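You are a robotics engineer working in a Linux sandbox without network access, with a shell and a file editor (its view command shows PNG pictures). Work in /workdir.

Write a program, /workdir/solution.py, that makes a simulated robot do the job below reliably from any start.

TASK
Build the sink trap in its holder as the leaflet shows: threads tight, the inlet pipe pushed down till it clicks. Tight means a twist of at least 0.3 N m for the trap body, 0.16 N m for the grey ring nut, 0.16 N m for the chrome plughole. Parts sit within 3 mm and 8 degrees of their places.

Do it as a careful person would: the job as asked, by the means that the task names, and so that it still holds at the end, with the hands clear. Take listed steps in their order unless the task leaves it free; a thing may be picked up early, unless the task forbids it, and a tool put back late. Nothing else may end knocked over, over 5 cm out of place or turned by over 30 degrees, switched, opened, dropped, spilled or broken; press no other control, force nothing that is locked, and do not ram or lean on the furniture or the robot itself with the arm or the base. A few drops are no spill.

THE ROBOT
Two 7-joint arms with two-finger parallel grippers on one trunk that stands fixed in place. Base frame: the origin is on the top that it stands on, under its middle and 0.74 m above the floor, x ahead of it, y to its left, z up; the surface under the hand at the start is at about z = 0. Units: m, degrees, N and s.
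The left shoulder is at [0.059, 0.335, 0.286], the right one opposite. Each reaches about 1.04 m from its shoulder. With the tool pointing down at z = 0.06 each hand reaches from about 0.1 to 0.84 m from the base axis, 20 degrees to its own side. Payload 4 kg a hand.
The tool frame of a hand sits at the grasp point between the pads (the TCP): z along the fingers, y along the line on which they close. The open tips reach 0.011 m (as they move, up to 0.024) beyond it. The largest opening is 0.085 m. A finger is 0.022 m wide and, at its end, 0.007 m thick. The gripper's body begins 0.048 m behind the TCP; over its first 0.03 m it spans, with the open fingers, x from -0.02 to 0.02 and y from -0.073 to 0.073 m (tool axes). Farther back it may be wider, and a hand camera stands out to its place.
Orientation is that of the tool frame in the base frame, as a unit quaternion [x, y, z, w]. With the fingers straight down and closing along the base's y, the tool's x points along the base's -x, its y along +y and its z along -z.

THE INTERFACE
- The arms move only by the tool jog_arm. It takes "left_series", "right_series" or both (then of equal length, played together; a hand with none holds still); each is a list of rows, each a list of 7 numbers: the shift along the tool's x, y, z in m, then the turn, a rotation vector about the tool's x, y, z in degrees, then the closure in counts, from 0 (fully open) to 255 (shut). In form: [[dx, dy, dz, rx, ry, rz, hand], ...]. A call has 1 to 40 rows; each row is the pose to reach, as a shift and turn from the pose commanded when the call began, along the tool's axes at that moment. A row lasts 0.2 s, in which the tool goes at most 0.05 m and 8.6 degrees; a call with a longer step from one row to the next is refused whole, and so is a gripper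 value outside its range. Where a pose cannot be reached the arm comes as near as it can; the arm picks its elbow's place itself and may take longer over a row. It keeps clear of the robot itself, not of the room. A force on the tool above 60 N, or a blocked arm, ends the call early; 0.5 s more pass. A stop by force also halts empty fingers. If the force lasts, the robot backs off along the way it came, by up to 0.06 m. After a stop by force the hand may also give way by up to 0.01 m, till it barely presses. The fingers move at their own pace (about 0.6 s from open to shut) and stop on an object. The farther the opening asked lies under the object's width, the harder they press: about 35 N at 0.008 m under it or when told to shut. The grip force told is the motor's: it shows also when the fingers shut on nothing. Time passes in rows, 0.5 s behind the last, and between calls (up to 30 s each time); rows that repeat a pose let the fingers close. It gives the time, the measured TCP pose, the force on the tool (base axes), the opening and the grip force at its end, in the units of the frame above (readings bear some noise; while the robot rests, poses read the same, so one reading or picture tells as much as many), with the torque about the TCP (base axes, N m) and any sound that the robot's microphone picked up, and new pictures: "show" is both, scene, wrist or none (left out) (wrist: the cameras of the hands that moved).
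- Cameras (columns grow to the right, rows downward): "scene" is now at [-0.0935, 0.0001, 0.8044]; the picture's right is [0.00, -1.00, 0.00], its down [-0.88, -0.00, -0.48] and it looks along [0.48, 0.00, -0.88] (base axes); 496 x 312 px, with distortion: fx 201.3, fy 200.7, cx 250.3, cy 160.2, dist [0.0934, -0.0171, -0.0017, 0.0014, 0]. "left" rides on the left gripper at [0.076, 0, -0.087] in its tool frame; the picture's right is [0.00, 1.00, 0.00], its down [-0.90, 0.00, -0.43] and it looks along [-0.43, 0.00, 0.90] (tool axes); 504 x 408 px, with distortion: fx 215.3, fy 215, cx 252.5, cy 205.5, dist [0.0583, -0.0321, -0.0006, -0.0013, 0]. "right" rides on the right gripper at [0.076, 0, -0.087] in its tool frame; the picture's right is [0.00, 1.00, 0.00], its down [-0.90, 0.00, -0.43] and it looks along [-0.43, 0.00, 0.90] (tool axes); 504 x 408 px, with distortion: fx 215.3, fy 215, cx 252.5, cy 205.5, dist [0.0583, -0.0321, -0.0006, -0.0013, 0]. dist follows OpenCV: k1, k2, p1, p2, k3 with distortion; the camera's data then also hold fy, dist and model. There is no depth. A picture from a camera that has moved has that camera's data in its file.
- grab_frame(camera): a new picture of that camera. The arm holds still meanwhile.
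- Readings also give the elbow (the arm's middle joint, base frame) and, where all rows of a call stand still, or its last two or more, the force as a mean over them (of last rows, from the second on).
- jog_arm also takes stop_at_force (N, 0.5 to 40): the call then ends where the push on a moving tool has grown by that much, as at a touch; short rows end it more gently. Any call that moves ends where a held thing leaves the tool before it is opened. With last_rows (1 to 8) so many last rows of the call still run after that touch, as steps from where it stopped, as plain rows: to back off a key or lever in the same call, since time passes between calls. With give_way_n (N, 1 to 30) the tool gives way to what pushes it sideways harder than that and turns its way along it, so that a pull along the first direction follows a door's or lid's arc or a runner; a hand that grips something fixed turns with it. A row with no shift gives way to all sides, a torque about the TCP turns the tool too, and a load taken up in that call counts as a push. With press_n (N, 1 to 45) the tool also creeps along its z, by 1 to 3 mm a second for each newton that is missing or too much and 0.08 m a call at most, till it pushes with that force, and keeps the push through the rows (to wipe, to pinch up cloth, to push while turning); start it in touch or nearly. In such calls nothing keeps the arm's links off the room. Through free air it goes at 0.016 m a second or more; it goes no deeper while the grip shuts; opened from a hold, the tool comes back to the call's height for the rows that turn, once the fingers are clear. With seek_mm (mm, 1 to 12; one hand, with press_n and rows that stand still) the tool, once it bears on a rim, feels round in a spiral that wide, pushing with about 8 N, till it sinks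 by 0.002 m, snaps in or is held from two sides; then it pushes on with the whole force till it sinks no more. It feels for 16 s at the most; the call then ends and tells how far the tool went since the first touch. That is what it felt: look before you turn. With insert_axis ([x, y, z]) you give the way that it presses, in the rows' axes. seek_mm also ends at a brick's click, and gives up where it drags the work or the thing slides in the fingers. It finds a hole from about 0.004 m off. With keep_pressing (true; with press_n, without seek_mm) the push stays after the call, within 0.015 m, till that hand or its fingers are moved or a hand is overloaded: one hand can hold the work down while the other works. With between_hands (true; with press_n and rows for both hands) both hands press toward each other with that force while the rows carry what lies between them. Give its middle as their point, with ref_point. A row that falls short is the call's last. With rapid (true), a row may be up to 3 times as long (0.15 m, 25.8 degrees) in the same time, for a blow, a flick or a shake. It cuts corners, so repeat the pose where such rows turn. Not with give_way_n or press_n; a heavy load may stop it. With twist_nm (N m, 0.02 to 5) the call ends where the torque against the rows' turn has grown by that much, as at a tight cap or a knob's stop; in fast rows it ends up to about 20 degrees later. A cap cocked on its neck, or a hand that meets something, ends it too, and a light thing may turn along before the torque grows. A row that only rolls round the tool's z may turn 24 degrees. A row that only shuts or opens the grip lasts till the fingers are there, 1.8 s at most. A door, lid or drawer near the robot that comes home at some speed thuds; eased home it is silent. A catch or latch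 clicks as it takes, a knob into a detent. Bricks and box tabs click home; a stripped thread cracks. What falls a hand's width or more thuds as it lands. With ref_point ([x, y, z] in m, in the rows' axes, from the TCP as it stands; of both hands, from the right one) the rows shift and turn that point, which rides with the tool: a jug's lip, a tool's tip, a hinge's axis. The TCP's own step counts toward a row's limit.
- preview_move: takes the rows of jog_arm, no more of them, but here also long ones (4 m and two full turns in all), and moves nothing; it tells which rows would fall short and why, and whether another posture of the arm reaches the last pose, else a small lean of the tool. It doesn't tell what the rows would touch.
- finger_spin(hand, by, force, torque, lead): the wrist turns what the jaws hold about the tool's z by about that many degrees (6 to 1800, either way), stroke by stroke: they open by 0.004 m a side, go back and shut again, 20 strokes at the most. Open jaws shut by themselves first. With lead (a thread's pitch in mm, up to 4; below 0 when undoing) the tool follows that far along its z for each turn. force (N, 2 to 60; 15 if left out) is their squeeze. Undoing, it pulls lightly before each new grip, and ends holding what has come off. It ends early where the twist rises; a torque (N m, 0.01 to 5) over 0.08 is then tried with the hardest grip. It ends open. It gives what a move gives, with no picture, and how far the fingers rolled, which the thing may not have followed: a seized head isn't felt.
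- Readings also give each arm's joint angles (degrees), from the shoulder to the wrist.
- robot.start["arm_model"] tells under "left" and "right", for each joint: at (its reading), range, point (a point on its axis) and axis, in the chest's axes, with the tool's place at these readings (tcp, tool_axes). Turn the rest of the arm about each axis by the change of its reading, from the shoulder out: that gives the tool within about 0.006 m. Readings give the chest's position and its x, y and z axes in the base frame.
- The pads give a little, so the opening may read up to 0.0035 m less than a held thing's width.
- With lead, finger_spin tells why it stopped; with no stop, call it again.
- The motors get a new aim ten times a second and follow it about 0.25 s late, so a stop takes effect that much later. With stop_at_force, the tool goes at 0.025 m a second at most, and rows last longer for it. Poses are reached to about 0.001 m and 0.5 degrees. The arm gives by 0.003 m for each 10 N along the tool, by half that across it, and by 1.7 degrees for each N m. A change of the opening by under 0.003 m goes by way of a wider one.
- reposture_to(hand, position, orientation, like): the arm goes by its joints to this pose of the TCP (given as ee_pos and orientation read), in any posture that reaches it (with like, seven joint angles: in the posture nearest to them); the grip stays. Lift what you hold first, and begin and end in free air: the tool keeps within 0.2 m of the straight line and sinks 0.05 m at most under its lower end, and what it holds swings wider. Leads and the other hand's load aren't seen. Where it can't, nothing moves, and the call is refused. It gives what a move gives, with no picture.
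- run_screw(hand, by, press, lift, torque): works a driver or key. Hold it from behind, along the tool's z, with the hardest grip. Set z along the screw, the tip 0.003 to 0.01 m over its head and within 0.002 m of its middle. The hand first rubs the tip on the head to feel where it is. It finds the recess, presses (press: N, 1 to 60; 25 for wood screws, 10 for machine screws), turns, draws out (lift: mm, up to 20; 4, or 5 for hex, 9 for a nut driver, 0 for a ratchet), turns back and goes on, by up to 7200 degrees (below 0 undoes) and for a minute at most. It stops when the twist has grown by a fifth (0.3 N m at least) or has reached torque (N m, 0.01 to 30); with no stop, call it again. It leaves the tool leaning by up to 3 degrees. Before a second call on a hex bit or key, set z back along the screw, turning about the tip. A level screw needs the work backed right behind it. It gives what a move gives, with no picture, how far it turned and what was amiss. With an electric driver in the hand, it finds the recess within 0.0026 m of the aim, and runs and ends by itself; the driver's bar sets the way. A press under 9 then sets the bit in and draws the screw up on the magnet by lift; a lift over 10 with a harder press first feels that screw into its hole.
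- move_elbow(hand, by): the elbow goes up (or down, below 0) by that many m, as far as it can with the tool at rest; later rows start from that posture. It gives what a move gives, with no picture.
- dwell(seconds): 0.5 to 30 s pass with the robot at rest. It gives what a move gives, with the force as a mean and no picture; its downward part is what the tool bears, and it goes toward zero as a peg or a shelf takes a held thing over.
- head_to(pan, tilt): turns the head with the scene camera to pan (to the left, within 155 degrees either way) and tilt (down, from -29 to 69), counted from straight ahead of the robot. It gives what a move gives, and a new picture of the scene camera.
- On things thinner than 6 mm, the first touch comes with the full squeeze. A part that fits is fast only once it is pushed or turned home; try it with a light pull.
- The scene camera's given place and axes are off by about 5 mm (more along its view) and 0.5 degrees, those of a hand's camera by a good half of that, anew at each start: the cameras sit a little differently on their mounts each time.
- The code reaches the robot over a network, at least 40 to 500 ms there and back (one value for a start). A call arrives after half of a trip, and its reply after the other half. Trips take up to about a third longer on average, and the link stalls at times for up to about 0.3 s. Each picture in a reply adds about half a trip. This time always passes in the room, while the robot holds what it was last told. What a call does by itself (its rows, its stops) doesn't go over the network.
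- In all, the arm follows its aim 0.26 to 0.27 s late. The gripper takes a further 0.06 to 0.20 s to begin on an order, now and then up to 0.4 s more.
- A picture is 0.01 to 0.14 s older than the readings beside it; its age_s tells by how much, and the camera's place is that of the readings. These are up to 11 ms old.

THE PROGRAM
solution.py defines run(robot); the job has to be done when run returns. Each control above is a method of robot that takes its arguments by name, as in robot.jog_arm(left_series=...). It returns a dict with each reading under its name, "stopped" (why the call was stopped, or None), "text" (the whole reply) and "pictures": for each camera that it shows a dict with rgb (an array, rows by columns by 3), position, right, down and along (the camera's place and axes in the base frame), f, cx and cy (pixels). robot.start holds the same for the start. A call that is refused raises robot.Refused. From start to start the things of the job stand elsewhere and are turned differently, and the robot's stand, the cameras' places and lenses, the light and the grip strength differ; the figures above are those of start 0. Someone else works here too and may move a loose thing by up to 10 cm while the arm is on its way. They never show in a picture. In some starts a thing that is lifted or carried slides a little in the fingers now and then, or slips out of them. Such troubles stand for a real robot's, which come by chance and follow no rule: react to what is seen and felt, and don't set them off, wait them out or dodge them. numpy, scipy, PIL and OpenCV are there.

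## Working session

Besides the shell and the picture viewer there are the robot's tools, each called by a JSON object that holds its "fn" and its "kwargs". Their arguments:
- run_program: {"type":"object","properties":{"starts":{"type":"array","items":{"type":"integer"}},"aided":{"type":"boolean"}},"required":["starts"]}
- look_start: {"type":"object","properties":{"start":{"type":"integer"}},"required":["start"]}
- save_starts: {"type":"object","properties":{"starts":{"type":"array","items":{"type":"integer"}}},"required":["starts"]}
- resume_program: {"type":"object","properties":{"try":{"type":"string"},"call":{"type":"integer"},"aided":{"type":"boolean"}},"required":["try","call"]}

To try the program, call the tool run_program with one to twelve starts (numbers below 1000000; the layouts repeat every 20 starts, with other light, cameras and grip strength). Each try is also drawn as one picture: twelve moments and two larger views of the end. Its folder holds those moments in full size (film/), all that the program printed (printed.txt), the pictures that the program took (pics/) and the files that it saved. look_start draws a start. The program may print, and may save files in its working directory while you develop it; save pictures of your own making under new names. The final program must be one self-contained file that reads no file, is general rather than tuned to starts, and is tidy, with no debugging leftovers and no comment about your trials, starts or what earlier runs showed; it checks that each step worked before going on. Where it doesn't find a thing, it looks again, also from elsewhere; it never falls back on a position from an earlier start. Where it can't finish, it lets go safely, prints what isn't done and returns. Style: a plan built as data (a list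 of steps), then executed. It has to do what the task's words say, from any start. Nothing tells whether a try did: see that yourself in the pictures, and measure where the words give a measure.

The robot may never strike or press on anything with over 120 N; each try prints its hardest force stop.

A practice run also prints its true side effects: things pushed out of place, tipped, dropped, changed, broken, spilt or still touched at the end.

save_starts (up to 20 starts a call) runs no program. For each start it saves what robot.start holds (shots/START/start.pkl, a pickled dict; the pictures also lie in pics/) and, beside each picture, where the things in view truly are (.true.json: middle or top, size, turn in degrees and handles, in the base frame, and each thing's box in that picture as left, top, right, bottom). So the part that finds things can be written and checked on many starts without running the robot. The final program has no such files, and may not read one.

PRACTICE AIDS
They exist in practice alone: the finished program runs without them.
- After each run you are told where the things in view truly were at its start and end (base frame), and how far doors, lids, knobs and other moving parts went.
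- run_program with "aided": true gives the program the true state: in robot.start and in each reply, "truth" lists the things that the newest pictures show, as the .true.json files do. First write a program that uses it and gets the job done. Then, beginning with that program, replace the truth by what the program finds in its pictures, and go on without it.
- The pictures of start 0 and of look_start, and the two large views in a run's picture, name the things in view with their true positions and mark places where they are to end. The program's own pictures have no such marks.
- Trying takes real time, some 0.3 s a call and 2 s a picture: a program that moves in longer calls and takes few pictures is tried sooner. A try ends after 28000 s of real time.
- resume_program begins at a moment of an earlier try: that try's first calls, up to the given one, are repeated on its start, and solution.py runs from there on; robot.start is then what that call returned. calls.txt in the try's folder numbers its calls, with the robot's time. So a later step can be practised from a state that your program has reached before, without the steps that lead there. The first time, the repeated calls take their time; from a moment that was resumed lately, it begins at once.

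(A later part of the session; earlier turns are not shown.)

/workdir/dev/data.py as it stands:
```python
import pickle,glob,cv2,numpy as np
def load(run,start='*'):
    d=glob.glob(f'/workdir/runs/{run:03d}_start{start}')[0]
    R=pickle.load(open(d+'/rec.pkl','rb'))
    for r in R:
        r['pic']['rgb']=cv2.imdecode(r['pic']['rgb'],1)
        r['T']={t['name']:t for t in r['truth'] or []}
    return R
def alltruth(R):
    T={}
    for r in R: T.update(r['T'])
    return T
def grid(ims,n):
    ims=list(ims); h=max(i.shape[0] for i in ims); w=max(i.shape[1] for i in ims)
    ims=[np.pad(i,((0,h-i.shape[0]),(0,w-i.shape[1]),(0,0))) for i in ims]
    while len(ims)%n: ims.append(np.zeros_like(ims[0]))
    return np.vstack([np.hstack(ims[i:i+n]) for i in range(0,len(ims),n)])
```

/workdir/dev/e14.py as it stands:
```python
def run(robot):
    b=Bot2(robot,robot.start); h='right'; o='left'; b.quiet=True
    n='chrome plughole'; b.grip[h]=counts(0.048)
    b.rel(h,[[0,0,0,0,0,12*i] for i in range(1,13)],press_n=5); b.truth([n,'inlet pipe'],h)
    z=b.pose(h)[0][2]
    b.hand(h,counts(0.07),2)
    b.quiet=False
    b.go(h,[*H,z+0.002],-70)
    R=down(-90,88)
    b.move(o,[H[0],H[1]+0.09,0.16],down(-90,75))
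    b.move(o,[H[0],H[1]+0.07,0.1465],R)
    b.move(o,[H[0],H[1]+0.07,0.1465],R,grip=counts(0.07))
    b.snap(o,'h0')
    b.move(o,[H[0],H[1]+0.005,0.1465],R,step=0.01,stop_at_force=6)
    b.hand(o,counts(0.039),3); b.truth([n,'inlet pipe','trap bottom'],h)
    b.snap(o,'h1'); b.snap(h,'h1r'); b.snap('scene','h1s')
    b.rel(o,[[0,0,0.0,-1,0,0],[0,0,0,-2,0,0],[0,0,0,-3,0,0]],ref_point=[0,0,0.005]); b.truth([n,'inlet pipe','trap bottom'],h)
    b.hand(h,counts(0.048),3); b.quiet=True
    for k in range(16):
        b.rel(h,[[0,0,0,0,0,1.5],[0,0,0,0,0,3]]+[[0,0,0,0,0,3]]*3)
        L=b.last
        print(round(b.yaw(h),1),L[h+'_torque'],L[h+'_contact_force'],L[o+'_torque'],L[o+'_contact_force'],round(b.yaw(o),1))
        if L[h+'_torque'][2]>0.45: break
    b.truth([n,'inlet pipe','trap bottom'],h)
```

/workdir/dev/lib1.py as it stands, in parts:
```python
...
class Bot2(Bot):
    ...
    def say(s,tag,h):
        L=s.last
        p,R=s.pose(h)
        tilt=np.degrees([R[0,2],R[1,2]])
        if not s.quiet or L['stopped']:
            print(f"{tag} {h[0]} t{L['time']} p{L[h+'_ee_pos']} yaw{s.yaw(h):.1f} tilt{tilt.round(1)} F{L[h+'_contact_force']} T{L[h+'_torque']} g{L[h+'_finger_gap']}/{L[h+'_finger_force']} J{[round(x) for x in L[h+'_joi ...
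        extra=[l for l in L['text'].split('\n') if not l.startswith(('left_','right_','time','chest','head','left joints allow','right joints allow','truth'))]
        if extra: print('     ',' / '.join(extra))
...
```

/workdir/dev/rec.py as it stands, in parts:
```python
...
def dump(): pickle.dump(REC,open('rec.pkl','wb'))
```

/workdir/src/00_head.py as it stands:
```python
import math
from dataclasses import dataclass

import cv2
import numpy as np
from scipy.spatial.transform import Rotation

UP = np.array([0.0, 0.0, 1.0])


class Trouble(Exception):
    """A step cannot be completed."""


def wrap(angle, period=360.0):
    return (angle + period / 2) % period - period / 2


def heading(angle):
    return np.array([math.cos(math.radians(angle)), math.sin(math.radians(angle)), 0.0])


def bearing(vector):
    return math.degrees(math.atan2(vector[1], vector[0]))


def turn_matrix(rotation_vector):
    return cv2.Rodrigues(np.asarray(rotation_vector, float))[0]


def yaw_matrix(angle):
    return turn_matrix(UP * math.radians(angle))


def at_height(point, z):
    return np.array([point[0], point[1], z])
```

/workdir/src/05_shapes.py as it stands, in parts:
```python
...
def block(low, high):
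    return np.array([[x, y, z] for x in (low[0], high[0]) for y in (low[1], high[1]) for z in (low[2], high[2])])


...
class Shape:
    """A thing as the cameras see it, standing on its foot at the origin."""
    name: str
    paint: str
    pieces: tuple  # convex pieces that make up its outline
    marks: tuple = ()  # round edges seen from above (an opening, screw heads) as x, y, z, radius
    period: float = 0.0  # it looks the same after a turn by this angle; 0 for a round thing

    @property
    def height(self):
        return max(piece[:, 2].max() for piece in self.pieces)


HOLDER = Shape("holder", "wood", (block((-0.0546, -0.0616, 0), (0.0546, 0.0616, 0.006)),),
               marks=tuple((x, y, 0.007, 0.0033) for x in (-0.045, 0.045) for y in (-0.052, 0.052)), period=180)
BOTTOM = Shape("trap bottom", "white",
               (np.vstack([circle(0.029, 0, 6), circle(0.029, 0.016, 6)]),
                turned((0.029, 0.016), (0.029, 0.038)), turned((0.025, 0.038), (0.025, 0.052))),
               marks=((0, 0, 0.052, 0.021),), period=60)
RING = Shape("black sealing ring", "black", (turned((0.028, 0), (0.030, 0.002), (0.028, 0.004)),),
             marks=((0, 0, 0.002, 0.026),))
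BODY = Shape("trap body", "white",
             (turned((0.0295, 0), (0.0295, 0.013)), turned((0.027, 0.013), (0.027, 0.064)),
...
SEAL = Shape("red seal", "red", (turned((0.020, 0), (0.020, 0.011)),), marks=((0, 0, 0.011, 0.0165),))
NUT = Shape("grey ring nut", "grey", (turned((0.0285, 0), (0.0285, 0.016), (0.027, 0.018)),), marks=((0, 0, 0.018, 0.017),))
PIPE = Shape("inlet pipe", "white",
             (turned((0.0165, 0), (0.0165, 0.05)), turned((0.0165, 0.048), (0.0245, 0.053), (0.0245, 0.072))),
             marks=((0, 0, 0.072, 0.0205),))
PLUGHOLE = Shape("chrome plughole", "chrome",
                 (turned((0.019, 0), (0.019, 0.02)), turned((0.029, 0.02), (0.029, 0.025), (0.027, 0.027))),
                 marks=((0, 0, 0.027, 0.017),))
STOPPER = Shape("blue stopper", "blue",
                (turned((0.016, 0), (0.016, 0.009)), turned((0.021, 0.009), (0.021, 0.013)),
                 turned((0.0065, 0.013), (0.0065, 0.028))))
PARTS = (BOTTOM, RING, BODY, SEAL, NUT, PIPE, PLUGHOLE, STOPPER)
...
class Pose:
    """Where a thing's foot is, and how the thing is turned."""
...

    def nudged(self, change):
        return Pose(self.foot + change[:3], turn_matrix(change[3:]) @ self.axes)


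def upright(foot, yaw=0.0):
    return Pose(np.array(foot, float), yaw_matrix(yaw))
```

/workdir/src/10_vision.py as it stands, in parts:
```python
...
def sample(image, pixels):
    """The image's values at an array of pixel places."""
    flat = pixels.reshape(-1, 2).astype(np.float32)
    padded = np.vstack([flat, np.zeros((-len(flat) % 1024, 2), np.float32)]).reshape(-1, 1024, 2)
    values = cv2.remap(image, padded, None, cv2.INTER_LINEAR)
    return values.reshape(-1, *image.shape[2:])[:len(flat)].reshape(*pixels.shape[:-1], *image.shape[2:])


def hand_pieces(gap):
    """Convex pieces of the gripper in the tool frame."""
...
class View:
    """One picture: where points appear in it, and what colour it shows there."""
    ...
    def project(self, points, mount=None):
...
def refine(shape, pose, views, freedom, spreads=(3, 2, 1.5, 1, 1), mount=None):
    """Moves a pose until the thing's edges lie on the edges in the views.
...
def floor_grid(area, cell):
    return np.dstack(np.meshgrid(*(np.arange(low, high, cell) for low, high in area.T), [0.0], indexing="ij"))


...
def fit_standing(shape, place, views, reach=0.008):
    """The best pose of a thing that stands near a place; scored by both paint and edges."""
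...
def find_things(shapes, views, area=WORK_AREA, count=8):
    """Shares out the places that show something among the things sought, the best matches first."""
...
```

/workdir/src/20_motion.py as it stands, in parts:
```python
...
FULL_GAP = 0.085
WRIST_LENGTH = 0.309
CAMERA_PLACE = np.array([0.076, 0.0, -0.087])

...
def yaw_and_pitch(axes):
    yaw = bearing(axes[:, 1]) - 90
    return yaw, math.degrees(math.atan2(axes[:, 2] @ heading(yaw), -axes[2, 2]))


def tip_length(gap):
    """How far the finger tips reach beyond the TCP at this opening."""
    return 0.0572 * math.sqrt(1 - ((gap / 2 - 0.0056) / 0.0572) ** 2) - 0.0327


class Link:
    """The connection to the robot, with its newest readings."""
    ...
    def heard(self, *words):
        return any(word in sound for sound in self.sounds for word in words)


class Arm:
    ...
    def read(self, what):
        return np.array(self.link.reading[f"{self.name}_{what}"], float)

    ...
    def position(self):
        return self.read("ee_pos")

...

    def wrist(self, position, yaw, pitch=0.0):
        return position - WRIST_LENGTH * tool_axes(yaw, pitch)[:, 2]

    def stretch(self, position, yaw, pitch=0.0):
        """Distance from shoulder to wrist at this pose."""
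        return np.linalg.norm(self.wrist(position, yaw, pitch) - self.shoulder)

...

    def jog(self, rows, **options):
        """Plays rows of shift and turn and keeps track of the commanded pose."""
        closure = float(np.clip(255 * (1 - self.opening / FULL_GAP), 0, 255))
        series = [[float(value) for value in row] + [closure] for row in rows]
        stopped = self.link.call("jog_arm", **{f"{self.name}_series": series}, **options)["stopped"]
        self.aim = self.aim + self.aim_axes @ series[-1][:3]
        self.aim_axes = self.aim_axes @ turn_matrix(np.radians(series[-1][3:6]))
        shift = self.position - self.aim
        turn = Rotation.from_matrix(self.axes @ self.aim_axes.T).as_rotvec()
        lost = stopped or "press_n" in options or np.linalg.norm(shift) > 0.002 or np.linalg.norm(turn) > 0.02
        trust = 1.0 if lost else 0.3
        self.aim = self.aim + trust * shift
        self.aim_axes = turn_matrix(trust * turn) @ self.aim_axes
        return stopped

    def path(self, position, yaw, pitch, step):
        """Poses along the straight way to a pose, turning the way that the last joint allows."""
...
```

```bash
cd /workdir; python3 - <<'E'
import re
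s=open('src/20_motion.py').read()
a=s.index('    def jog(self')
s=s[:a]+'''    def series(self, rows):
        closure = float(np.clip(255 * (1 - self.opening / FULL_GAP), 0, 255))
        return {f"{self.name}_series": [[float(value) for value in row] + [closure] for row in rows]}

    def jog(self, rows, **options):
        """Plays rows of shift and turn, and keeps track of the commanded pose that they count from."""
        stopped = self.link.call("jog_arm", **self.series(rows), **options)["stopped"]
        last = np.array(rows[-1], float)
        self.aim = self.aim + self.aim_axes @ last[:3]
        self.aim_axes = self.aim_axes @ turn_matrix(np.radians(last[3:]))
        shift = self.position - self.aim
        turn = Rotation.from_matrix(self.axes @ self.aim_axes.T).as_rotvec()
        lost = stopped or np.linalg.norm(turn) > 0.025
        sure = not (lost or "press_n" in options or np.linalg.norm(shift) > 0.002)
        self.aim = self.aim + shift * (min(1.0, 0.3 + 7 * np.linalg.norm(last[:3])) if sure else 1.0)
        self.aim_axes = turn_matrix(turn * (1.0 if lost else 0.25)) @ self.aim_axes
        return stopped

    def way(self, start, end, step=0.035):
        """Stances from one to the other, curving round the shoulder and turning as the last joint allows."""
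        reaches = [(stance.position - self.shoulder) * [1, 1, 0] for stance in (start, end)]
        swings, spans = [bearing(reach) for reach in reaches], np.linalg.norm(reaches, axis=1)
        allowed = self.roll(end) - self.roll(start) + swings[1] - swings[0]
        ends = np.array([[swings[0], spans[0], start.position[2], start.yaw, start.pitch],
                         [swings[1], spans[1], end.position[2],
                          start.yaw + allowed + wrap(end.yaw - start.yaw - allowed), end.pitch]])
        change = ends[1] - ends[0]
        length = np.linalg.norm(change[:3] * [math.radians(spans.max()), 1, 1])
        count = max(1, math.ceil(max(length / step, math.hypot(*change[3:]) / 7.5)))
        return [Stance(at_height(self.shoulder + span * heading(swing), z), yaw, pitch)
                for swing, span, z, yaw, pitch in np.linspace(*ends, count + 1)[1:]]

    def rows_for(self, stances):
        return [np.r_[self.aim_axes.T @ (stance.position - self.aim),
                      Rotation.from_matrix(self.aim_axes.T @ stance.axes).as_rotvec(degrees=True)]
                for stance in stances]

    def follow(self, stances, **options):
        """Passes through the stances; gives the reason if it was stopped on the way."""
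        for first in range(0, len(stances), 22):
            stopped = self.jog(self.rows_for(stances[first:first + 22]), **options)
            if stopped:
                return stopped
        return None

    def move(self, stance, step=0.035, **options):
        return self.follow(self.way(self.stance, stance, step), **options)

    def settle(self, stance):
        """Moves to a stance and makes up for what is missing."""
        for _ in range(3):
            self.move(stance)
            if np.linalg.norm((self.aim - stance.position)[:2]) < 0.0003:
                return

    def rise(self, height):
        if self.aim[2] < height - 0.001:
            self.move(self.stance.at(height))

    def travel(self, stance):
        """Goes over everything on the table to above a stance."""
        self.rise(TRAVEL_HEIGHT)
        if self.move(stance.at(max(TRAVEL_HEIGHT, stance.position[2]))):
            raise Trouble(f"the {self.name} arm was stopped on its way")

    def can_reach(self, stance):
        rows = self.rows_for(self.way(self.stance, stance))
        return "every row is in reach" in self.link.robot.preview_move(**self.series(rows))["text"]

    def park(self):
        """Goes aside, into the posture with the elbow up."""
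        rest = Stance(np.array([0.25, 0.62 * self.side, 0.36]), 150 * self.side)
        if np.linalg.norm(self.position - rest.position) < 0.01:
            return
        if abs(self.read("joint angles")[6] + self.side * self.roll(self.stance)) < 60:
            self.travel(rest)
        self.rise(rest.position[2])
        posture = [-self.side * bearing(rest.position - self.shoulder), 0, 0, 90, 0, 90, -self.side * self.roll(rest)]
        self.link.call("reposture_to", hand=self.name, position=[float(value) for value in rest.position],
                       orientation=[float(value) for value in Rotation.from_matrix(rest.axes).as_quat()],
                       like=[float(angle) for angle in posture])
        self.aim, self.aim_axes = self.position, self.axes

    def set_fingers(self, opening, rows=2):
        self.opening = min(opening, FULL_GAP)
        self.jog(np.zeros((rows, 6)))

    def look(self):
        picture = self.link.robot.grab_frame(camera=self.name)["pictures"][self.name]
        return View(picture, self.mount, [self.tool.apply(piece) for piece in hand_pieces(self.gap)])
'''
a=s.index('    def wrist(self'); b=s.index('    def series(')
s=s[:a]+'''    def stretch(self, stance):
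        return np.linalg.norm(stance.wrist - self.shoulder)

    def roll(self, stance):
        """The last joint's angle in this stance with the elbow up; positive is anticlockwise."""
        return wrap(stance.yaw + 180 - bearing(stance.wrist - self.shoulder))

    def upright_at(self, position, roll):
        return Stance(position, wrap(roll - 180 + bearing(position - self.shoulder)))

'''+s[b:]
s=s.replace('''    @property
    def yaw(self):
        return yaw_and_pitch(self.aim_axes)[0]
''','''    @property
    def tool(self):
        return Pose(self.position, self.axes)

    @property
    def stance(self):
        """The commanded pose."""
        yaw = bearing(self.aim_axes[:, 1]) - 90
        return Stance(self.aim, yaw, math.degrees(math.atan2(self.aim_axes[:, 2] @ heading(yaw), -self.aim_axes[2, 2])))
''')
a=s.index('CAMERA_PLACE'); b=s.index('def tip_length')
s=s[:a]+'''TRAVEL_HEIGHT = 0.3


@dataclass
class Stance:
    """A pose of the tool: fingers down and turned by yaw; pitch leans their tips away from the camera."""
    position: np.ndarray
    yaw: float
    pitch: float = 0.0

    @property
    def axes(self):
        return yaw_matrix(self.yaw) @ turn_matrix([0, -math.radians(self.pitch), 0]) @ np.diag([-1.0, 1.0, -1.0])

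    @property
    def wrist(self):
        return self.position - WRIST_LENGTH * self.axes[:, 2]

    def apply(self, points):
        return points @ self.axes.T + self.position

    def at(self, height):
        return Stance(at_height(self.position, height), self.yaw, self.pitch)

    def shifted(self, shift):
        return Stance(self.position + shift, self.yaw, self.pitch)


'''+s[b:]
open('src/20_motion.py','w').write(s)
s=open('src/05_shapes.py').read()
s=s.replace('''    def nudged(self''','''    def carrying(self, other):
        """The pose of something whose pose is given in this one's frame."""
        return Pose(self.apply(other.foot), self.axes @ other.axes, other.score)

    def inverse(self):
        return Pose(-self.foot @ self.axes, self.axes.T)

    def nudged(self''')
s=s.replace('''BODY = Shape(''','''REST = Shape("ring's rest", "wood", (block((-0.038, -0.012, 0), (0.038, 0.012, 0.010)),), period=180)
BODY = Shape(''')
s=s.replace('''

HOLDER = Shape(''','''
    @property
    def radius(self):
        """Of its round pieces."""
        return max(piece[:, 0].max() for piece in self.pieces if np.allclose(piece[:, :2].mean(axis=0), 0))


HOLDER = Shape(''')
open('src/05_shapes.py','w').write(s)
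E
cat > src/25_table.py <<'E'


# ---------------------------------------------------------------- room on the table

MAP_CELL = 0.008


def posts(shape, pose):
    """Upright cylinders (x, y, radius, top) that take up the room of a thing."""
    if shape is HOLDER:
        local = [(x, y, 0.024, 0.008) for x in (-0.037, 0, 0.037) for y in (-0.044, 0, 0.044)] + [(0, 0, 0.047, 0.02)]
    elif shape is REST:
        local = [(x, 0, 0.013, 0.011) for x in np.linspace(-0.028, 0.028, 5)]
    else:
        local = [(0, 0, shape.radius, shape.height)] + [(0.043, 0, 0.023, 0.054)] * (shape is BODY)
    local = np.array(local, float)
    return np.c_[pose.apply(local[:, :3] * [1, 1, 0])[:, :2], local[:, 2], local[:, 3] + pose.foot[2]]


def map_clutter(views, known):
    """Posts wherever no view shows bare mat and no known thing stands; taller the farther from bare mat."""
    grid = floor_grid(WORK_AREA + [[-0.08], [0.08]], MAP_CELL)
    bare = np.zeros(grid.shape[:2], bool)
    for view in views:
        pixels = view.project(grid)
        bare |= sample(view.paints["mat"], pixels) * sample(view.clear, pixels) > 0.7
    for x, y, radius, top in known:
        bare |= np.hypot(grid[..., 0] - x, grid[..., 1] - y) < radius + 0.008 + 0.3 * top
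    depth = cv2.distanceTransform((~bare).astype(np.uint8), cv2.DIST_L2, 3)[~bare] * MAP_CELL
    return np.c_[grid[~bare][:, :2], np.full(len(depth), MAP_CELL / 2), np.minimum(2 * depth + 0.004, 0.27)]


def near(obstacles, place, reach):
    return obstacles[np.linalg.norm(obstacles[:, :2] - place[:2], axis=1) - obstacles[:, 2] < reach]


def gaps(points, obstacles):
    """How far each point is beside, and how far above, each obstacle."""
    beside = np.linalg.norm(points[:, None, :2] - obstacles[:, :2], axis=2) - obstacles[:, 2]
    return beside, points[:, 2:] - obstacles[:, 3]


def clearance(points, obstacles):
    return np.maximum(*gaps(points, obstacles)).min(initial=1.0)


def lift_needed(points, obstacles, margin):
    beside, above = gaps(points, obstacles)
    return (margin - above[beside < margin]).max(initial=0.0)


def hand_points(gap):
    """Points on the fingers, the gripper's body and the camera, in the tool frame."""
    half, tip = gap / 2, tip_length(gap)
    profile = [(0.011, half, tip), (0.011, half + 0.008, tip), (0.011, half + 0.012, tip - 0.02),
               (0.014, half + 0.024, tip - 0.038), (0.02, half + 0.03, -0.048), (0.02, 0.02, -0.048),
               (0.04, 0.03, -0.08)]
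    points = [(x * across, y * side, z) for x, y, z in profile for across in (-1, 0, 1) for side in (-1, 1)]
    return np.array(points + [(x, y, z) for x, z in ((0.055, -0.075), (0.1, -0.07)) for y in (-0.025, 0, 0.025)])
E
cat > src/30_job.py <<'E'


# ---------------------------------------------------------------- the job


@dataclass(frozen=True, eq=False)
class Fitting:
    """How a part is held and where it goes; heights are those of its foot."""
    shape: Shape
    width: float  # between the pads
    tips: float  # height of the finger tips above its foot
    entry: float  # where it first can touch what is already built
    seat: float  # where it comes to rest
    home: float = 0.0  # where it is when screwed tight
    twist: float = 0.0  # N m to tighten it with
    yaw: float = 0.0  # its turn in the holder, if it is not round

    @property
    def name(self):
        return self.shape.name

    @property
    def opening(self):
        return self.width + 0.02


TRAP_BOTTOM = Fitting(BOTTOM, 0.058, 0.028, 0.020, 0.006)
BLACK_RING = Fitting(RING, 0.0597, -0.001, 0.058, 0.044)
TRAP_BODY = Fitting(BODY, 0.054, 0.056, 0.058, 0.055, home=0.049, twist=0.5, yaw=-90)
RED_SEAL = Fitting(SEAL, 0.0404, 0.006, 0.121, 0.117)
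RING_NUT = Fitting(NUT, 0.0568, 0.003, 0.128, 0.1193, home=0.114, twist=0.32)
INLET_PIPE = Fitting(PIPE, 0.0487, 0.058, 0.132, 0.0865)
CHROME_PLUGHOLE = Fitting(PLUGHOLE, 0.058, 0.016, 0.159, 0.150, home=0.1435, twist=0.3)
BLUE_STOPPER = Fitting(STOPPER, 0.014, 0.019, 0.171, 0.162)

THREAD_TURN = 1080.0
CUP_HEIGHT = 0.1465
SQUEEZE = 0.01


class Job:
    def __init__(self, robot):
        self.link = Link(robot)
        self.left, self.right = self.arms = Arm(self.link, "left"), Arm(self.link, "right")
        self.holder = {}  # as each arm sees it
        self.loose = {}
        self.fixed = np.zeros((0, 4))
        self.built = {}  # in the holder's frame
        self.worker = None
        self.grip = None  # the held part's pose in the tool frame

    # ------------------------------------------------------------ looking

    def use(self, arm):
        for other in self.arms:
            if other is not arm:
                other.park()
        self.worker = arm
        return arm

    def overview(self):
        views = []
        for arm in self.arms:
            self.use(arm)
            for x, y in ((0.32, 0.33), (0.40, 0.12), (0.20, 0.10)):
                arm.travel(Stance(np.array([x, y * arm.side, 0.32]), 90 * arm.side))
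                arm.set_fingers(FULL_GAP, 1)
                views.append(arm.look())
        return views

    def measure_holder(self, arm, rough):
        """Looks at the holder from all round, which also tells how the hand's camera sits."""
        self.use(arm)
        views = []
        for roll, height, back in ((-100, 0.2, 0.05), (-100, 0.12, 0.02), (0, 0.12, 0.02),
                                   (0, 0.2, 0.0), (100, 0.2, 0.05), (100, 0.12, 0.02)):
            stance = arm.upright_at(at_height(rough.foot, height), roll)
            stance = stance.shifted(back * heading(stance.yaw))
            if not views:
                arm.travel(stance)
            arm.move(stance)
            arm.set_fingers(FULL_GAP, 1)
            views.append(arm.look())
        pose = refine(HOLDER, rough, views, ON_TABLE, (8, 5, 3, 2, 1.5, 1, 1), arm.mount)
        if pose.score < 0.7:
            raise Trouble("the holder is not seen clearly")
        self.holder[arm] = upright(pose.foot, wrap(pose.yaw, 180))
        return views

    def survey(self):
        for arm in self.arms:
            arm.park()
        views = self.overview()
        rough = find_things([HOLDER], views, count=3).get(HOLDER)
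        if rough is None:
            raise Trouble("the holder is not found")
        close = [view for arm in reversed(self.arms) for view in self.measure_holder(arm, rough)]
        self.loose = find_things(PARTS, views)
        self.fixed = posts(HOLDER, self.holder[self.left])
        if RING in self.loose and self.loose[RING].foot[2] > 0.005:
            self.rest = fit_standing(REST, at_height(self.loose[RING].foot, 0), views + close, 0.002)
            self.fixed = np.vstack([self.fixed, posts(REST, self.rest)])
        self.fixed = np.vstack([self.fixed, map_clutter(views + close, self.obstacles())])

    def search(self, shape):
        """Finds a part anew: first round where it was, then on the whole table."""
        wanted = [part for part in PARTS if part not in self.built]
        if shape in self.loose:
            place, arm, views = self.loose.pop(shape).foot, self.worker, []
            for roll in (-70, 70):
                arm.travel(arm.upright_at(at_height(place, TRAVEL_HEIGHT), roll))
                arm.set_fingers(FULL_GAP, 1)
                views.append(arm.look())
            self.loose.update(find_things(wanted, views, place[:2] + [[-0.15], [0.15]], 4))
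        if shape not in self.loose:
            self.loose.update(find_things(wanted, self.overview()))
        if shape not in self.loose:
            raise Trouble(f"the {shape.name} is not found")

    def obstacles(self, without=None):
        holder = self.holder[self.left]
        things = {**self.loose, **{shape: holder.carrying(pose) for shape, pose in self.built.items()}}
        return np.vstack([self.fixed] + [posts(shape, pose) for shape, pose in things.items() if shape is not without])

    def inspect(self, arm, fitting, height):
        """The pose, in the holder's frame, of a part that should be on top at this height."""
        holder, shape = self.holder[arm], fitting.shape
        above = at_height(holder.foot, max(height + shape.height + 0.045, 0.11))
        arm.rise(above[2])
        arm.opening = FULL_GAP
        views = []
        for roll in (50, -50) if arm.roll(arm.stance) > 0 else (-50, 50):
            arm.move(arm.upright_at(above, roll))
            arm.set_fingers(FULL_GAP, 1)
            views.append(arm.look())
        start = upright(at_height(self.axis(arm), height), holder.yaw + fitting.yaw)
        pose = refine(shape, start, views, np.array([0.002, 0.002, 0.002, 0.03, 0.03, 0.1 * (shape.period > 0)]),
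                      (2, 2, 1.5, 1, 1))
        return holder.inverse().carrying(pose)

    def axis(self, arm):
        """Where the middle of what is built is, for this arm."""
        top = list(self.built.values())[-1].foot if self.built else np.zeros(3)
        return at_height(self.holder[arm].apply(top), 0)

    # ------------------------------------------------------------ picking up

    def discomfort(self, arm, stance, points, obstacles):
        """A cost for a stance; infinite if it is out of reach or the hand has no room."""
        other = self.left if arm is self.right else self.right
        roll = abs(arm.roll(stance))
        if (roll > 130 or arm.stretch(stance) < 0.255 or arm.stretch(stance.at(TRAVEL_HEIGHT)) > 0.72
                or np.linalg.norm((stance.wrist - other.shoulder)[:2]) < 0.15):
            return math.inf
        room = clearance(stance.apply(points), obstacles)
        if room < 0.001:
            return math.inf
        return (3 * max(0.0, 1 - room / 0.02) ** 2 + (roll / 110) ** 4 + 2 * abs(arm.stretch(stance) - 0.42)
                + (stance.pitch > 5) * (2 + stance.pitch / 30))

    def grasp(self, fitting, yaw, pitch):
        foot = self.loose[fitting.shape].foot
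        tips = max(foot[2] + fitting.tips, 0.0008 + 0.011 * math.sin(math.radians(pitch)))
        stance = Stance(at_height(foot, tips), yaw, pitch)
        return stance.shifted(-tip_length(fitting.width) * stance.axes[:, 2])

    def grasps(self, fitting):
        """The ways to take a loose part, the best first."""
        pose = self.loose[fitting.shape]
        obstacles = near(self.obstacles(fitting.shape), pose.foot, 0.15)
        points = np.vstack([hand_points(fitting.opening), hand_points(fitting.width)])
        ways = []
        for arm, pitch, yaw in itertools.product(self.arms, (0, 15, 30), range(0, 360, 10)):
            stance = self.grasp(fitting, yaw, pitch)
            cost = self.discomfort(arm, stance, points, obstacles)
            if fitting is TRAP_BODY:
                placed = Stance(self.axis(arm), yaw - pose.yaw + self.holder[arm].yaw + fitting.yaw)
                cost += (arm.roll(placed) / 100) ** 6 + 2 * math.sin(math.radians(yaw - pose.yaw)) ** 2
            if cost < math.inf:
                ways.append((cost, arm, stance))
        return [way[1:] for way in sorted(ways, key=lambda way: way[0])]

    def hover(self, arm, fitting, stance):
        """The stance with the open fingers just above a part and its neighbours."""
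        points = stance.apply(hand_points(fitting.opening))
        top = self.loose[fitting.shape].foot[2] + fitting.shape.height
        lift = max(top + 0.025 - points[:, 2].min(), lift_needed(points, self.obstacles(), 0.015))
        return stance.shifted(UP * lift)

    def sight(self, arm, shape):
        """Looks whether a loose part is still about where it was, and notes exactly where."""
        pose = fit_standing(shape, self.loose[shape].foot, [arm.look()], 0.006)
        if pose.score > 0.3:
            self.loose[shape] = pose
        return pose.score > 0.3

    def approach(self, fitting):
        """Brings an open hand above a loose part; gives the arm and the stance it will grasp in."""
        for arm, stance in self.grasps(fitting)[:12]:
            self.use(arm).travel(stance)
            if arm.can_reach(stance):
                arm.opening = fitting.opening
                arm.move(self.hover(arm, fitting, stance), stop_at_force=None) if False else arm.move(self.hover(arm, fitting, stance))
                arm.set_fingers(fitting.opening, 1)
                return arm, stance
        raise Trouble(f"no hand can get at the {fitting.name}")

    def pick(self, fitting):
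        """Takes hold of a loose part and gives the arm that has it."""
        shape = fitting.shape
        for _ in range(5):
            if shape not in self.loose:
                self.search(shape)
            arm, stance = self.approach(fitting)
            if self.sight(arm, shape):
                stance = self.grasp(fitting, stance.yaw, stance.pitch)
                arm.settle(stance.at(arm.aim[2]))
                if not arm.move(stance, 0.005, stop_at_force=3) and self.sight(arm, shape):
                    arm.settle(self.grasp(fitting, stance.yaw, stance.pitch))
                    arm.set_fingers(fitting.width - SQUEEZE, 3)
                    if self.holds(arm, fitting):
                        pose = refine(shape, self.loose.pop(shape), [arm.look()],
                                      np.array([0.001, 0.001, 0, 0, 0, 0.05 * (shape.period > 0)]), (2, 1.5, 1, 1))
                        self.grip = arm.tool.inverse().carrying(pose)
                        return arm
                    arm.set_fingers(fitting.opening)
            arm.rise(TRAVEL_HEIGHT)
            self.search(shape)
        raise Trouble(f"the {fitting.name} could not be picked up")

    @staticmethod
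    def holds(arm, fitting):
        return abs(arm.gap - fitting.width) < 0.003 and arm.read("finger_force") > 10

    # ------------------------------------------------------------ carrying and setting down

    def stance_for(self, foot, yaw):
        """The stance in which the held part stands upright with its foot here."""
        up = self.grip.axes[:, 2]
        stance = Stance(foot, yaw, math.degrees(math.atan2(-up[0], -up[2])))
        return stance.shifted(-stance.axes @ self.grip.foot)

    def best_stance(self, arm, fitting, foot, turn=None):
        """The easiest stance for setting the held part down here, turned as asked if it is not round."""
        period = fitting.shape.period if turn is not None else 0
        held_yaw = bearing(self.stance_for(foot, 0).axes @ self.grip.axes[:, 0])
        yaws = np.arange(0, 360, period or 10) + (turn - held_yaw if period else 0)
        obstacles = near(self.obstacles(), foot, 0.15)
        obstacles = obstacles[np.linalg.norm(obstacles[:, :2] - foot[:2], axis=1) > 0.01]
        points = hand_points(fitting.width + 0.014)
        costs = [(self.discomfort(arm, stance, points, obstacles), stance)
                 for stance in (self.stance_for(foot, yaw) for yaw in yaws)]
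        cost, stance = min(costs, key=lambda entry: entry[0])
        return stance if cost < math.inf else None

    def carry(self, arm, fitting, stance):
        """Takes the held part to a stance, as low as the things on the way allow."""
        points = np.vstack([hand_points(fitting.width),
                            self.grip.apply(np.vstack([piece[::3] for piece in fitting.shape.pieces]))])
        floor = arm.stance.shifted(UP * 0.02)
        marks = [floor] + arm.way(floor, stance.at(floor.position[2]), 0.015)
        obstacles = self.obstacles()
        heights = np.array([mark.position[2] + lift_needed(mark.apply(points), near(obstacles, mark.position, 0.16), 0.015)
                            for mark in marks])
        heights[-1] = max(heights[-1], stance.position[2])
        steps = np.abs(np.arange(len(marks))[:, None] - np.arange(len(marks)))
        heights = np.max(heights - 0.02 * np.maximum(steps - 1, 0), axis=1)
        route = arm.way(arm.stance, floor.at(heights[0]), 0.015)
        route += [mark.at(height) for mark, height in zip(marks[1:], heights[1:])]
        stopped = arm.follow(route + arm.way(route[-1], stance, 0.015))
        return not stopped and self.holds(arm, fitting)

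    def held_height(self, arm):
        return arm.tool.apply(self.grip.foot)[2]

    def lower(self, arm, height, force=3.0):
        """Lets the held part down till it bears on something, or till its foot is at this height."""
        return arm.move(arm.stance.shifted(UP * (height - self.held_height(arm))), 0.0012, stop_at_force=force)

    def release(self, arm, fitting):
        arm.set_fingers(fitting.width + 0.014)
        self.grip = None

    def free_spot(self, arm, fitting):
        """A stance for putting the held part down where there is room and an upright hand reaches."""
        here, holder = arm.position, self.holder[arm].foot
        spots = floor_grid(np.array([[0.16, -0.42], [0.5, 0.32]]), 0.02).reshape(-1, 3)
        room = gaps(spots, self.obstacles())[0].min(axis=1)
        handy = [0.29 < np.linalg.norm((spot - arm.shoulder)[:2]) < 0.6 and np.linalg.norm(spot - holder) > 0.12
                 for spot in spots]
        costs = np.linalg.norm((spots - here)[:, :2], axis=1) + 10 * np.maximum(0.075 - room, 0)
        for spot in spots[handy][costs[handy].argsort()][:10]:
            stance = self.best_stance(arm, fitting, spot)
            if stance:
                return stance
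        raise Trouble(f"there is no room to put the {fitting.name} down")

    def put_aside(self, arm, fitting):
        stance = self.free_spot(arm, fitting)
        if self.carry(arm, fitting, stance.shifted(UP * 0.015)):
            self.lower(arm, -0.003)
        pose = arm.tool.carrying(self.grip)
        self.loose[fitting.shape] = upright(at_height(pose.foot, 0), pose.yaw)
        self.release(arm, fitting)

    def set_in(self, fitting):
        """Fetches a part and sets it on what is built; the hand still holds it afterwards."""
        for _ in range(5):
            arm = self.pick(fitting)
            foot = at_height(self.axis(arm), fitting.seat)
            stance = self.best_stance(arm, fitting, foot, self.holder[arm].yaw + fitting.yaw)
            if stance is None or abs(stance.pitch) > 8:
                self.put_aside(arm, fitting)
                continue
            above = stance.shifted(UP * (fitting.entry + 0.008 - fitting.seat))
            if not self.carry(arm, fitting, above):
                raise Trouble("dropped")
            arm.settle(above)
            arm.look()
            arm.settle(above.shifted(-0.005 * UP))
            self.lower(arm, fitting.seat - 0.003)
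            print("   seat", fitting.name, self.held_height(arm) - fitting.seat, arm.read("contact_force"))
            if self.held_height(arm) < fitting.seat + 0.003:
                return arm
            raise Trouble("not seated")
        raise Trouble(f"the {fitting.name} could not be set in")

    # ------------------------------------------------------------ threads

    def regrip(self, arm, fitting, height, yaw):
        """Opens, turns back and takes hold again of a threaded part whose foot is at this height."""
        stance = Stance(at_height(self.axis(arm), height + fitting.tips + tip_length(fitting.width)), yaw)
        self.release(arm, fitting)
        arm.follow(arm.way(arm.stance, stance.shifted(UP * 0.002)) + [stance])
        arm.set_fingers(fitting.width - SQUEEZE)
        if not self.holds(arm, fitting):
            raise Trouble(f"the {fitting.name} is not where it was being screwed")

    @staticmethod
    def turn(arm, angle, pace, **options):
        """Turns clockwise; gives the angle done and whether the twist stopped it."""
        before = bearing(arm.axes[:, 1])
        rows = [[0, 0, 0, 0, 0, part] for part in np.linspace(0, angle, math.ceil(angle / pace) + 1)[1:]]
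        stopped = arm.jog(rows, **options)
        return wrap(before - bearing(arm.axes[:, 1]) - angle / 2) + angle / 2, stopped

    def run_down(self, arm, fitting, guard):
        """Screws a part on till just short of tight."""
        turned = 0.0
        while turned < THREAD_TURN - 65:
            height = fitting.seat + (fitting.home - fitting.seat) * turned / THREAD_TURN
            roll = arm.roll(arm.stance)
            if roll < 0:
                self.regrip(arm, fitting, height, arm.stance.yaw + 180 if roll < -70 else arm.upright_at(self.axis(arm), 90).yaw)
            angle, stopped = self.turn(arm, min(arm.roll(arm.stance) + 90, 180, THREAD_TURN - 60 - turned), 12,
                                       press_n=5, twist_nm=guard)
            turned += angle
            print("   stroke", round(turned), arm.position, arm.read("contact_force"), arm.read("torque"), stopped)
            if stopped:
                break

    def tighten(self, arm, fitting, first_yaw, span):
        """Turns on in small steps till the twist is reached."""
        for _ in range(6):
            self.regrip(arm, fitting, fitting.home, first_yaw)
            arm.set_fingers(arm.opening, 4)
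            turned = 0.0
            while turned < span:
                twist = arm.read("torque")[2]
                print("   twist", round(turned, 1), twist)
                if twist > fitting.twist:
                    return
                step = 6.0 if twist < 0.1 else 2.5
                arm.jog([[0, 0, 0, 0, 0, step / 2]] + [[0, 0, 0, 0, 0, step]] * 4)
                turned += step
        raise Trouble(f"the {fitting.name} does not get tight")

    def hold_pipe(self):
        """The left hand takes the pipe's cup from the side, so that the twist does not undo its catch."""
        arm = self.left
        cup = at_height(self.axis(arm), CUP_HEIGHT)
        yaw = next(yaw for yaw in range(-90, -140, -5) if arm.stretch(Stance(cup - 0.09 * heading(yaw), yaw, 88)) > 0.265)
        stance = Stance(cup - 0.005 * heading(yaw), yaw, 88)
        waiting = stance.shifted(-0.08 * heading(yaw))
        arm.opening = 0.07
        arm.travel(Stance(waiting.position, yaw, 65))
        arm.move(waiting)
        arm.settle(waiting)
        if arm.move(stance, 0.01, stop_at_force=6):
            raise Trouble("the hand cannot get at the pipe")
        arm.set_fingers(INLET_PIPE.width - SQUEEZE, 3)
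        arm.jog([[0, 0, 0, -angle, 0, 0] for angle in (1, 2, 3)], ref_point=[0, 0, 0.005])
        return waiting

    # ------------------------------------------------------------ steps

    def finish(self, arm, fitting):
        self.release(arm, fitting)
        pose = self.inspect(arm, fitting, fitting.home or fitting.seat)
        print("   built", fitting.name, pose.foot.round(4), round(pose.tilt, 1), round(pose.yaw, 1), round(pose.score, 2))
        self.built[fitting.shape] = upright([0, 0, fitting.home or fitting.seat], fitting.yaw)

    def lay(self, fitting):
        self.finish(self.set_in(fitting), fitting)

    def clear_sweep(self, fitting):
        """Moves a tall part out of the circle that the outlet sweeps."""
        pose = self.loose.get(fitting.shape)
        if pose and np.linalg.norm(pose.foot - self.axis(self.left)) < 0.1:
            self.put_aside(self.pick(fitting), fitting)

    def screw(self, fitting):
        arm = self.set_in(fitting)
        self.run_down(arm, fitting, 0.2)
        self.tighten(arm, fitting, arm.stance.yaw + 180 * (arm.roll(arm.stance) < -30), 120)
        self.finish(arm, fitting)

    def click(self, fitting):
        self.link.sounds.clear()
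        arm = self.set_in(fitting)
        for force in (5, 8, 11, 14):
            if self.link.heard("snap", "click"):
                break
            arm.jog(np.zeros((4, 6)), press_n=force)
        print("   click", self.link.sounds, self.held_height(arm))
        self.finish(arm, fitting)

    def screw_into_pipe(self, fitting):
        self.run_down(self.set_in(fitting), fitting, 0.12)
        self.release(self.worker, fitting)
        arm = self.right
        if self.worker is not arm:
            self.use(arm).travel(Stance(self.axis(arm), -70))
            arm.set_fingers(fitting.width + 0.014)
        arm.move(Stance(at_height(self.axis(arm), fitting.home + fitting.tips + tip_length(fitting.width) + 0.002), -70))
        waiting = self.hold_pipe()
        self.tighten(arm, fitting, -60, 70)
        self.release(arm, fitting)
        self.left.set_fingers(0.07)
        self.left.move(waiting)
        self.left.move(Stance(at_height(waiting.position, TRAVEL_HEIGHT), waiting.yaw, 65))
        self.use(arm)
        self.finish(arm, fitting)


PLAN = [
    ("find the holder and the parts", Job.survey),
    ("set the trap bottom into the holder", Job.lay, TRAP_BOTTOM),
    ("lay the black ring over its thread", Job.lay, BLACK_RING),
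    ("make room for the outlet", Job.clear_sweep, INLET_PIPE),
    ("screw on the trap body", Job.screw, TRAP_BODY),
    ("lay in the red seal", Job.lay, RED_SEAL),
    ("screw on the grey ring nut", Job.screw, RING_NUT),
    ("push in the inlet pipe till it clicks", Job.click, INLET_PIPE),
    ("screw in the chrome plughole", Job.screw_into_pipe, CHROME_PLUGHOLE),
    ("put in the blue stopper", Job.lay, BLUE_STOPPER),
]


def run(robot):
    job = Job(robot)
    for index, (task, action, *arguments) in enumerate(PLAN):
        try:
            action(job, *arguments)
            print(f"done: {task}")
        except (Trouble, robot.Refused) as trouble:
            print(f"stopped because {trouble}; not done: " + "; ".join(step[0] for step in PLAN[index:]))
            return
    for arm in job.arms:
        arm.park()
E
sed -i 's/^import math/import itertools\nimport math/' src/00_head.py
sed -i 's/arm.move(self.hover(arm, fitting, stance), stop_at_force=None) if False else //' src/30_job.py
cat > dev/wrap.py <<'E'


# ---- development wrapper: log of calls, record of pictures
import pickle, sys, traceback
REC = []; LOG = []
class Spy:
    def __init__(s, robot): s.r = robot; s.start = robot.start; s.Refused = robot.Refused; s.last = dict(robot.start); s.n = 0
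    def __getattr__(s, name):
        def call(**kw):
            r = getattr(s.r, name)(**kw); s.n += 1
            f = sys._getframe(1); chain = []; loc = {}
            while f and f.f_code.co_name != 'run':
                chain.append(f.f_code.co_name)
                if 'fitting' in f.f_locals and 'part' not in loc: loc['part'] = f.f_locals['fitting'].name
                f = f.f_back
            chain = [c for c in chain[::-1] if c not in ('call', 'jog', 'follow', '<listcomp>', '_run')]
            if name == 'grab_frame':
                cam = kw['camera']; pic = dict(r['pictures'][cam]); pic['rgb'] = cv2.imencode('.png', pic['rgb'])[1]
                REC.append({'tag': '/'.join(chain), 'part': loc.get('part'), 'cam': cam, 'pic': pic, 'truth': r.get('truth'), 'n': s.n,
                            'read': {k: v for k, v in s.last.items() if k not in ('pictures', 'truth', 'arm_model', 'text')},
                            'mount': JOB[0].arms[cam == 'right'].mount.copy() if JOB else None,
                            'grip': (JOB[0].grip.foot, JOB[0].grip.axes) if JOB and JOB[0].grip else None,
                            'holder': {a.name: (p.foot, p.yaw) for a, p in JOB[0].holder.items()} if JOB else None})
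                LOG.append(f"{s.n} {'/'.join(chain)} PIC {len(REC)-1}")
            elif name == 'preview_move':
                LOG.append(f"{s.n} {'/'.join(chain)} {r['text'][:200]}")
            else:
                s.last.update(r)
                h = kw.get('hand') or ('left' if 'left_series' in kw else 'right')
                R = Rotation.from_quat(r[h + '_orientation']).as_matrix()
                extra = [l for l in r['text'].split('\n') if not l.startswith(('left_', 'right_', 'time', 'chest', 'head', 'left joints', 'right joints', 'truth'))]
                LOG.append(f"{s.n} {'/'.join(chain)} {h[0]} t{r['time']} p{r[h+'_ee_pos']} y{wrap(bearing(R[:,1])-90):.1f} z{np.degrees(R[:2,2]).round(1)} F{r[h+'_contact_force']} T{r[h+'_torque']} g{r[h+'_finger_gap']}/{r[h+'_finger_force']} J{[round(x) for x in r[h+'_joint angles']]} {' / '.join(extra)}")
            return r
        return call
JOB = []
_init = Job.__init__
def _init2(self, robot):
    _init(self, robot); JOB.append(self)
Job.__init__ = _init2
_run = run
_print = print
def print(*a):
    LOG.append('## ' + ' '.join(str(x) for x in a))
    if not str(a[0]).startswith(('   ', 'done')): _print(*a)
def run(robot):
    try: _run(Spy(robot))
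    except Exception: print(traceback.format_exc())
    finally:
        pickle.dump(REC, open('rec.pkl', 'wb')); open('log.txt', 'w').write('\n'.join(LOG) + '\n')
E
cat > build.sh <<'E'
#!/bin/bash
# build.sh [dev]
cd /workdir
if [ "$1" = dev ]; then cat src/*.py dev/wrap.py > solution.py; else cat src/*.py > solution.py; fi
python3 -m py_compile solution.py && wc -l solution.py
E
chmod +x build.sh; ./build.sh dev
python3 - <<'E'
import sys; sys.path.insert(0,'/workdir/dev')
from vis import *
s=Stance(np.zeros(3),30,20); up=s.axes.T@UP; print(up, math.degrees(math.atan2(-up[0],-up[2])), s.axes[:,2], heading(30))
E
```

```text
1171 solution.py
[-0.34202014  0.         -0.93969262] 20.0 [ 0.29619813  0.17101007 -0.93969262] [0.8660254 0.5       0.       ]
```

{"fn": "run_program", "kwargs": {"starts": [20], "aided": true}}

```text
start 20: the program ran to its end; ended at 137 s after 86 calls; force stops 0; side effects: trap cup is still touched; picture: runs/025_start20/film.png
truly, at the start (base frame, m): trap bottom middle [0.401, 0.115, 0.026], turned -4.0 degrees; black sealing ring middle [0.26, 0.038, 0.012], turned -116.0 degrees; red seal middle [0.243, 0.147, 0.006], turned -42.0 degrees; blue stopper middle [0.349, -0.192, 0.014], turned 151.0 degrees; trap body middle [0.488, 0.224, 0.036], turned -7.0 degrees; grey ring nut middle [0.272, -0.132, 0.009], turned -175.0 degrees; inlet pipe middle [0.179, -0.251, 0.036], turned 103.0 degrees; chrome plughole middle [0.268, -0.226, 0.014], turned -169.0 degrees; trap leaflet middle [0.593, -0.127, 0.133], turned -93.0 degrees; cross handle middle [0.368, 0.54, 0.142], turned -90.0 degrees; brass tap head middle [0.368, 0.54, 0.111], turned -90.0 degrees; red scrap tray middle [0.298, 0.36, 0.009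], turned -90.0 degrees; tap leaflet middle [0.631, 0.52, 0.133], turned -90.0 degrees; seal rest middle [0.26, 0.038, 0.005], turned -116.0 degrees
truly, at the end (base frame, m): trap bottom middle [0.368, -0.03, 0.043], turned -25.0 degrees; black sealing ring middle [0.26, 0.038, 0.012], turned -116.0 degrees; red seal middle [0.243, 0.147, 0.006], turned -42.0 degrees; blue stopper middle [0.349, -0.192, 0.014], turned 151.0 degrees; trap body middle [0.488, 0.224, 0.036], turned -7.0 degrees; grey ring nut middle [0.272, -0.132, 0.009], turned -175.0 degrees; inlet pipe middle [0.179, -0.251, 0.036], turned 103.0 degrees; chrome plughole middle [0.268, -0.226, 0.014], turned -169.0 degrees; seal rest middle [0.26, 0.038, 0.005], turned -116.0 degrees; trap leaflet middle [0.593, -0.127, 0.133], turned -93.0 degrees; dark peg middle [0.258, -0.618, 0.065], turned -90.0 degrees; pale dowel middle [0.208, -0.618, 0.049], turned -90.0 degrees; pale dowel middle [0.258, -0.568, 0.049], turned -90.0 degrees; pale dowel middle [0.208, -0.568, 0.049], turned -90.0 degrees; pale dowel middle [0.158, -0.618, 0.049], turned -90.0 degrees; pale dowel middle [0.158, -0.568, 0.049], turned -90.0 degrees
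stopped because not seated; not done: set the trap bottom into the holder; lay the black ring over its thread; make room for the outlet; screw on the trap body; lay in the red seal; screw on the grey ring nut; push in the inlet pipe till it clicks; screw in the chrome plughole; put in the blue stopper
```

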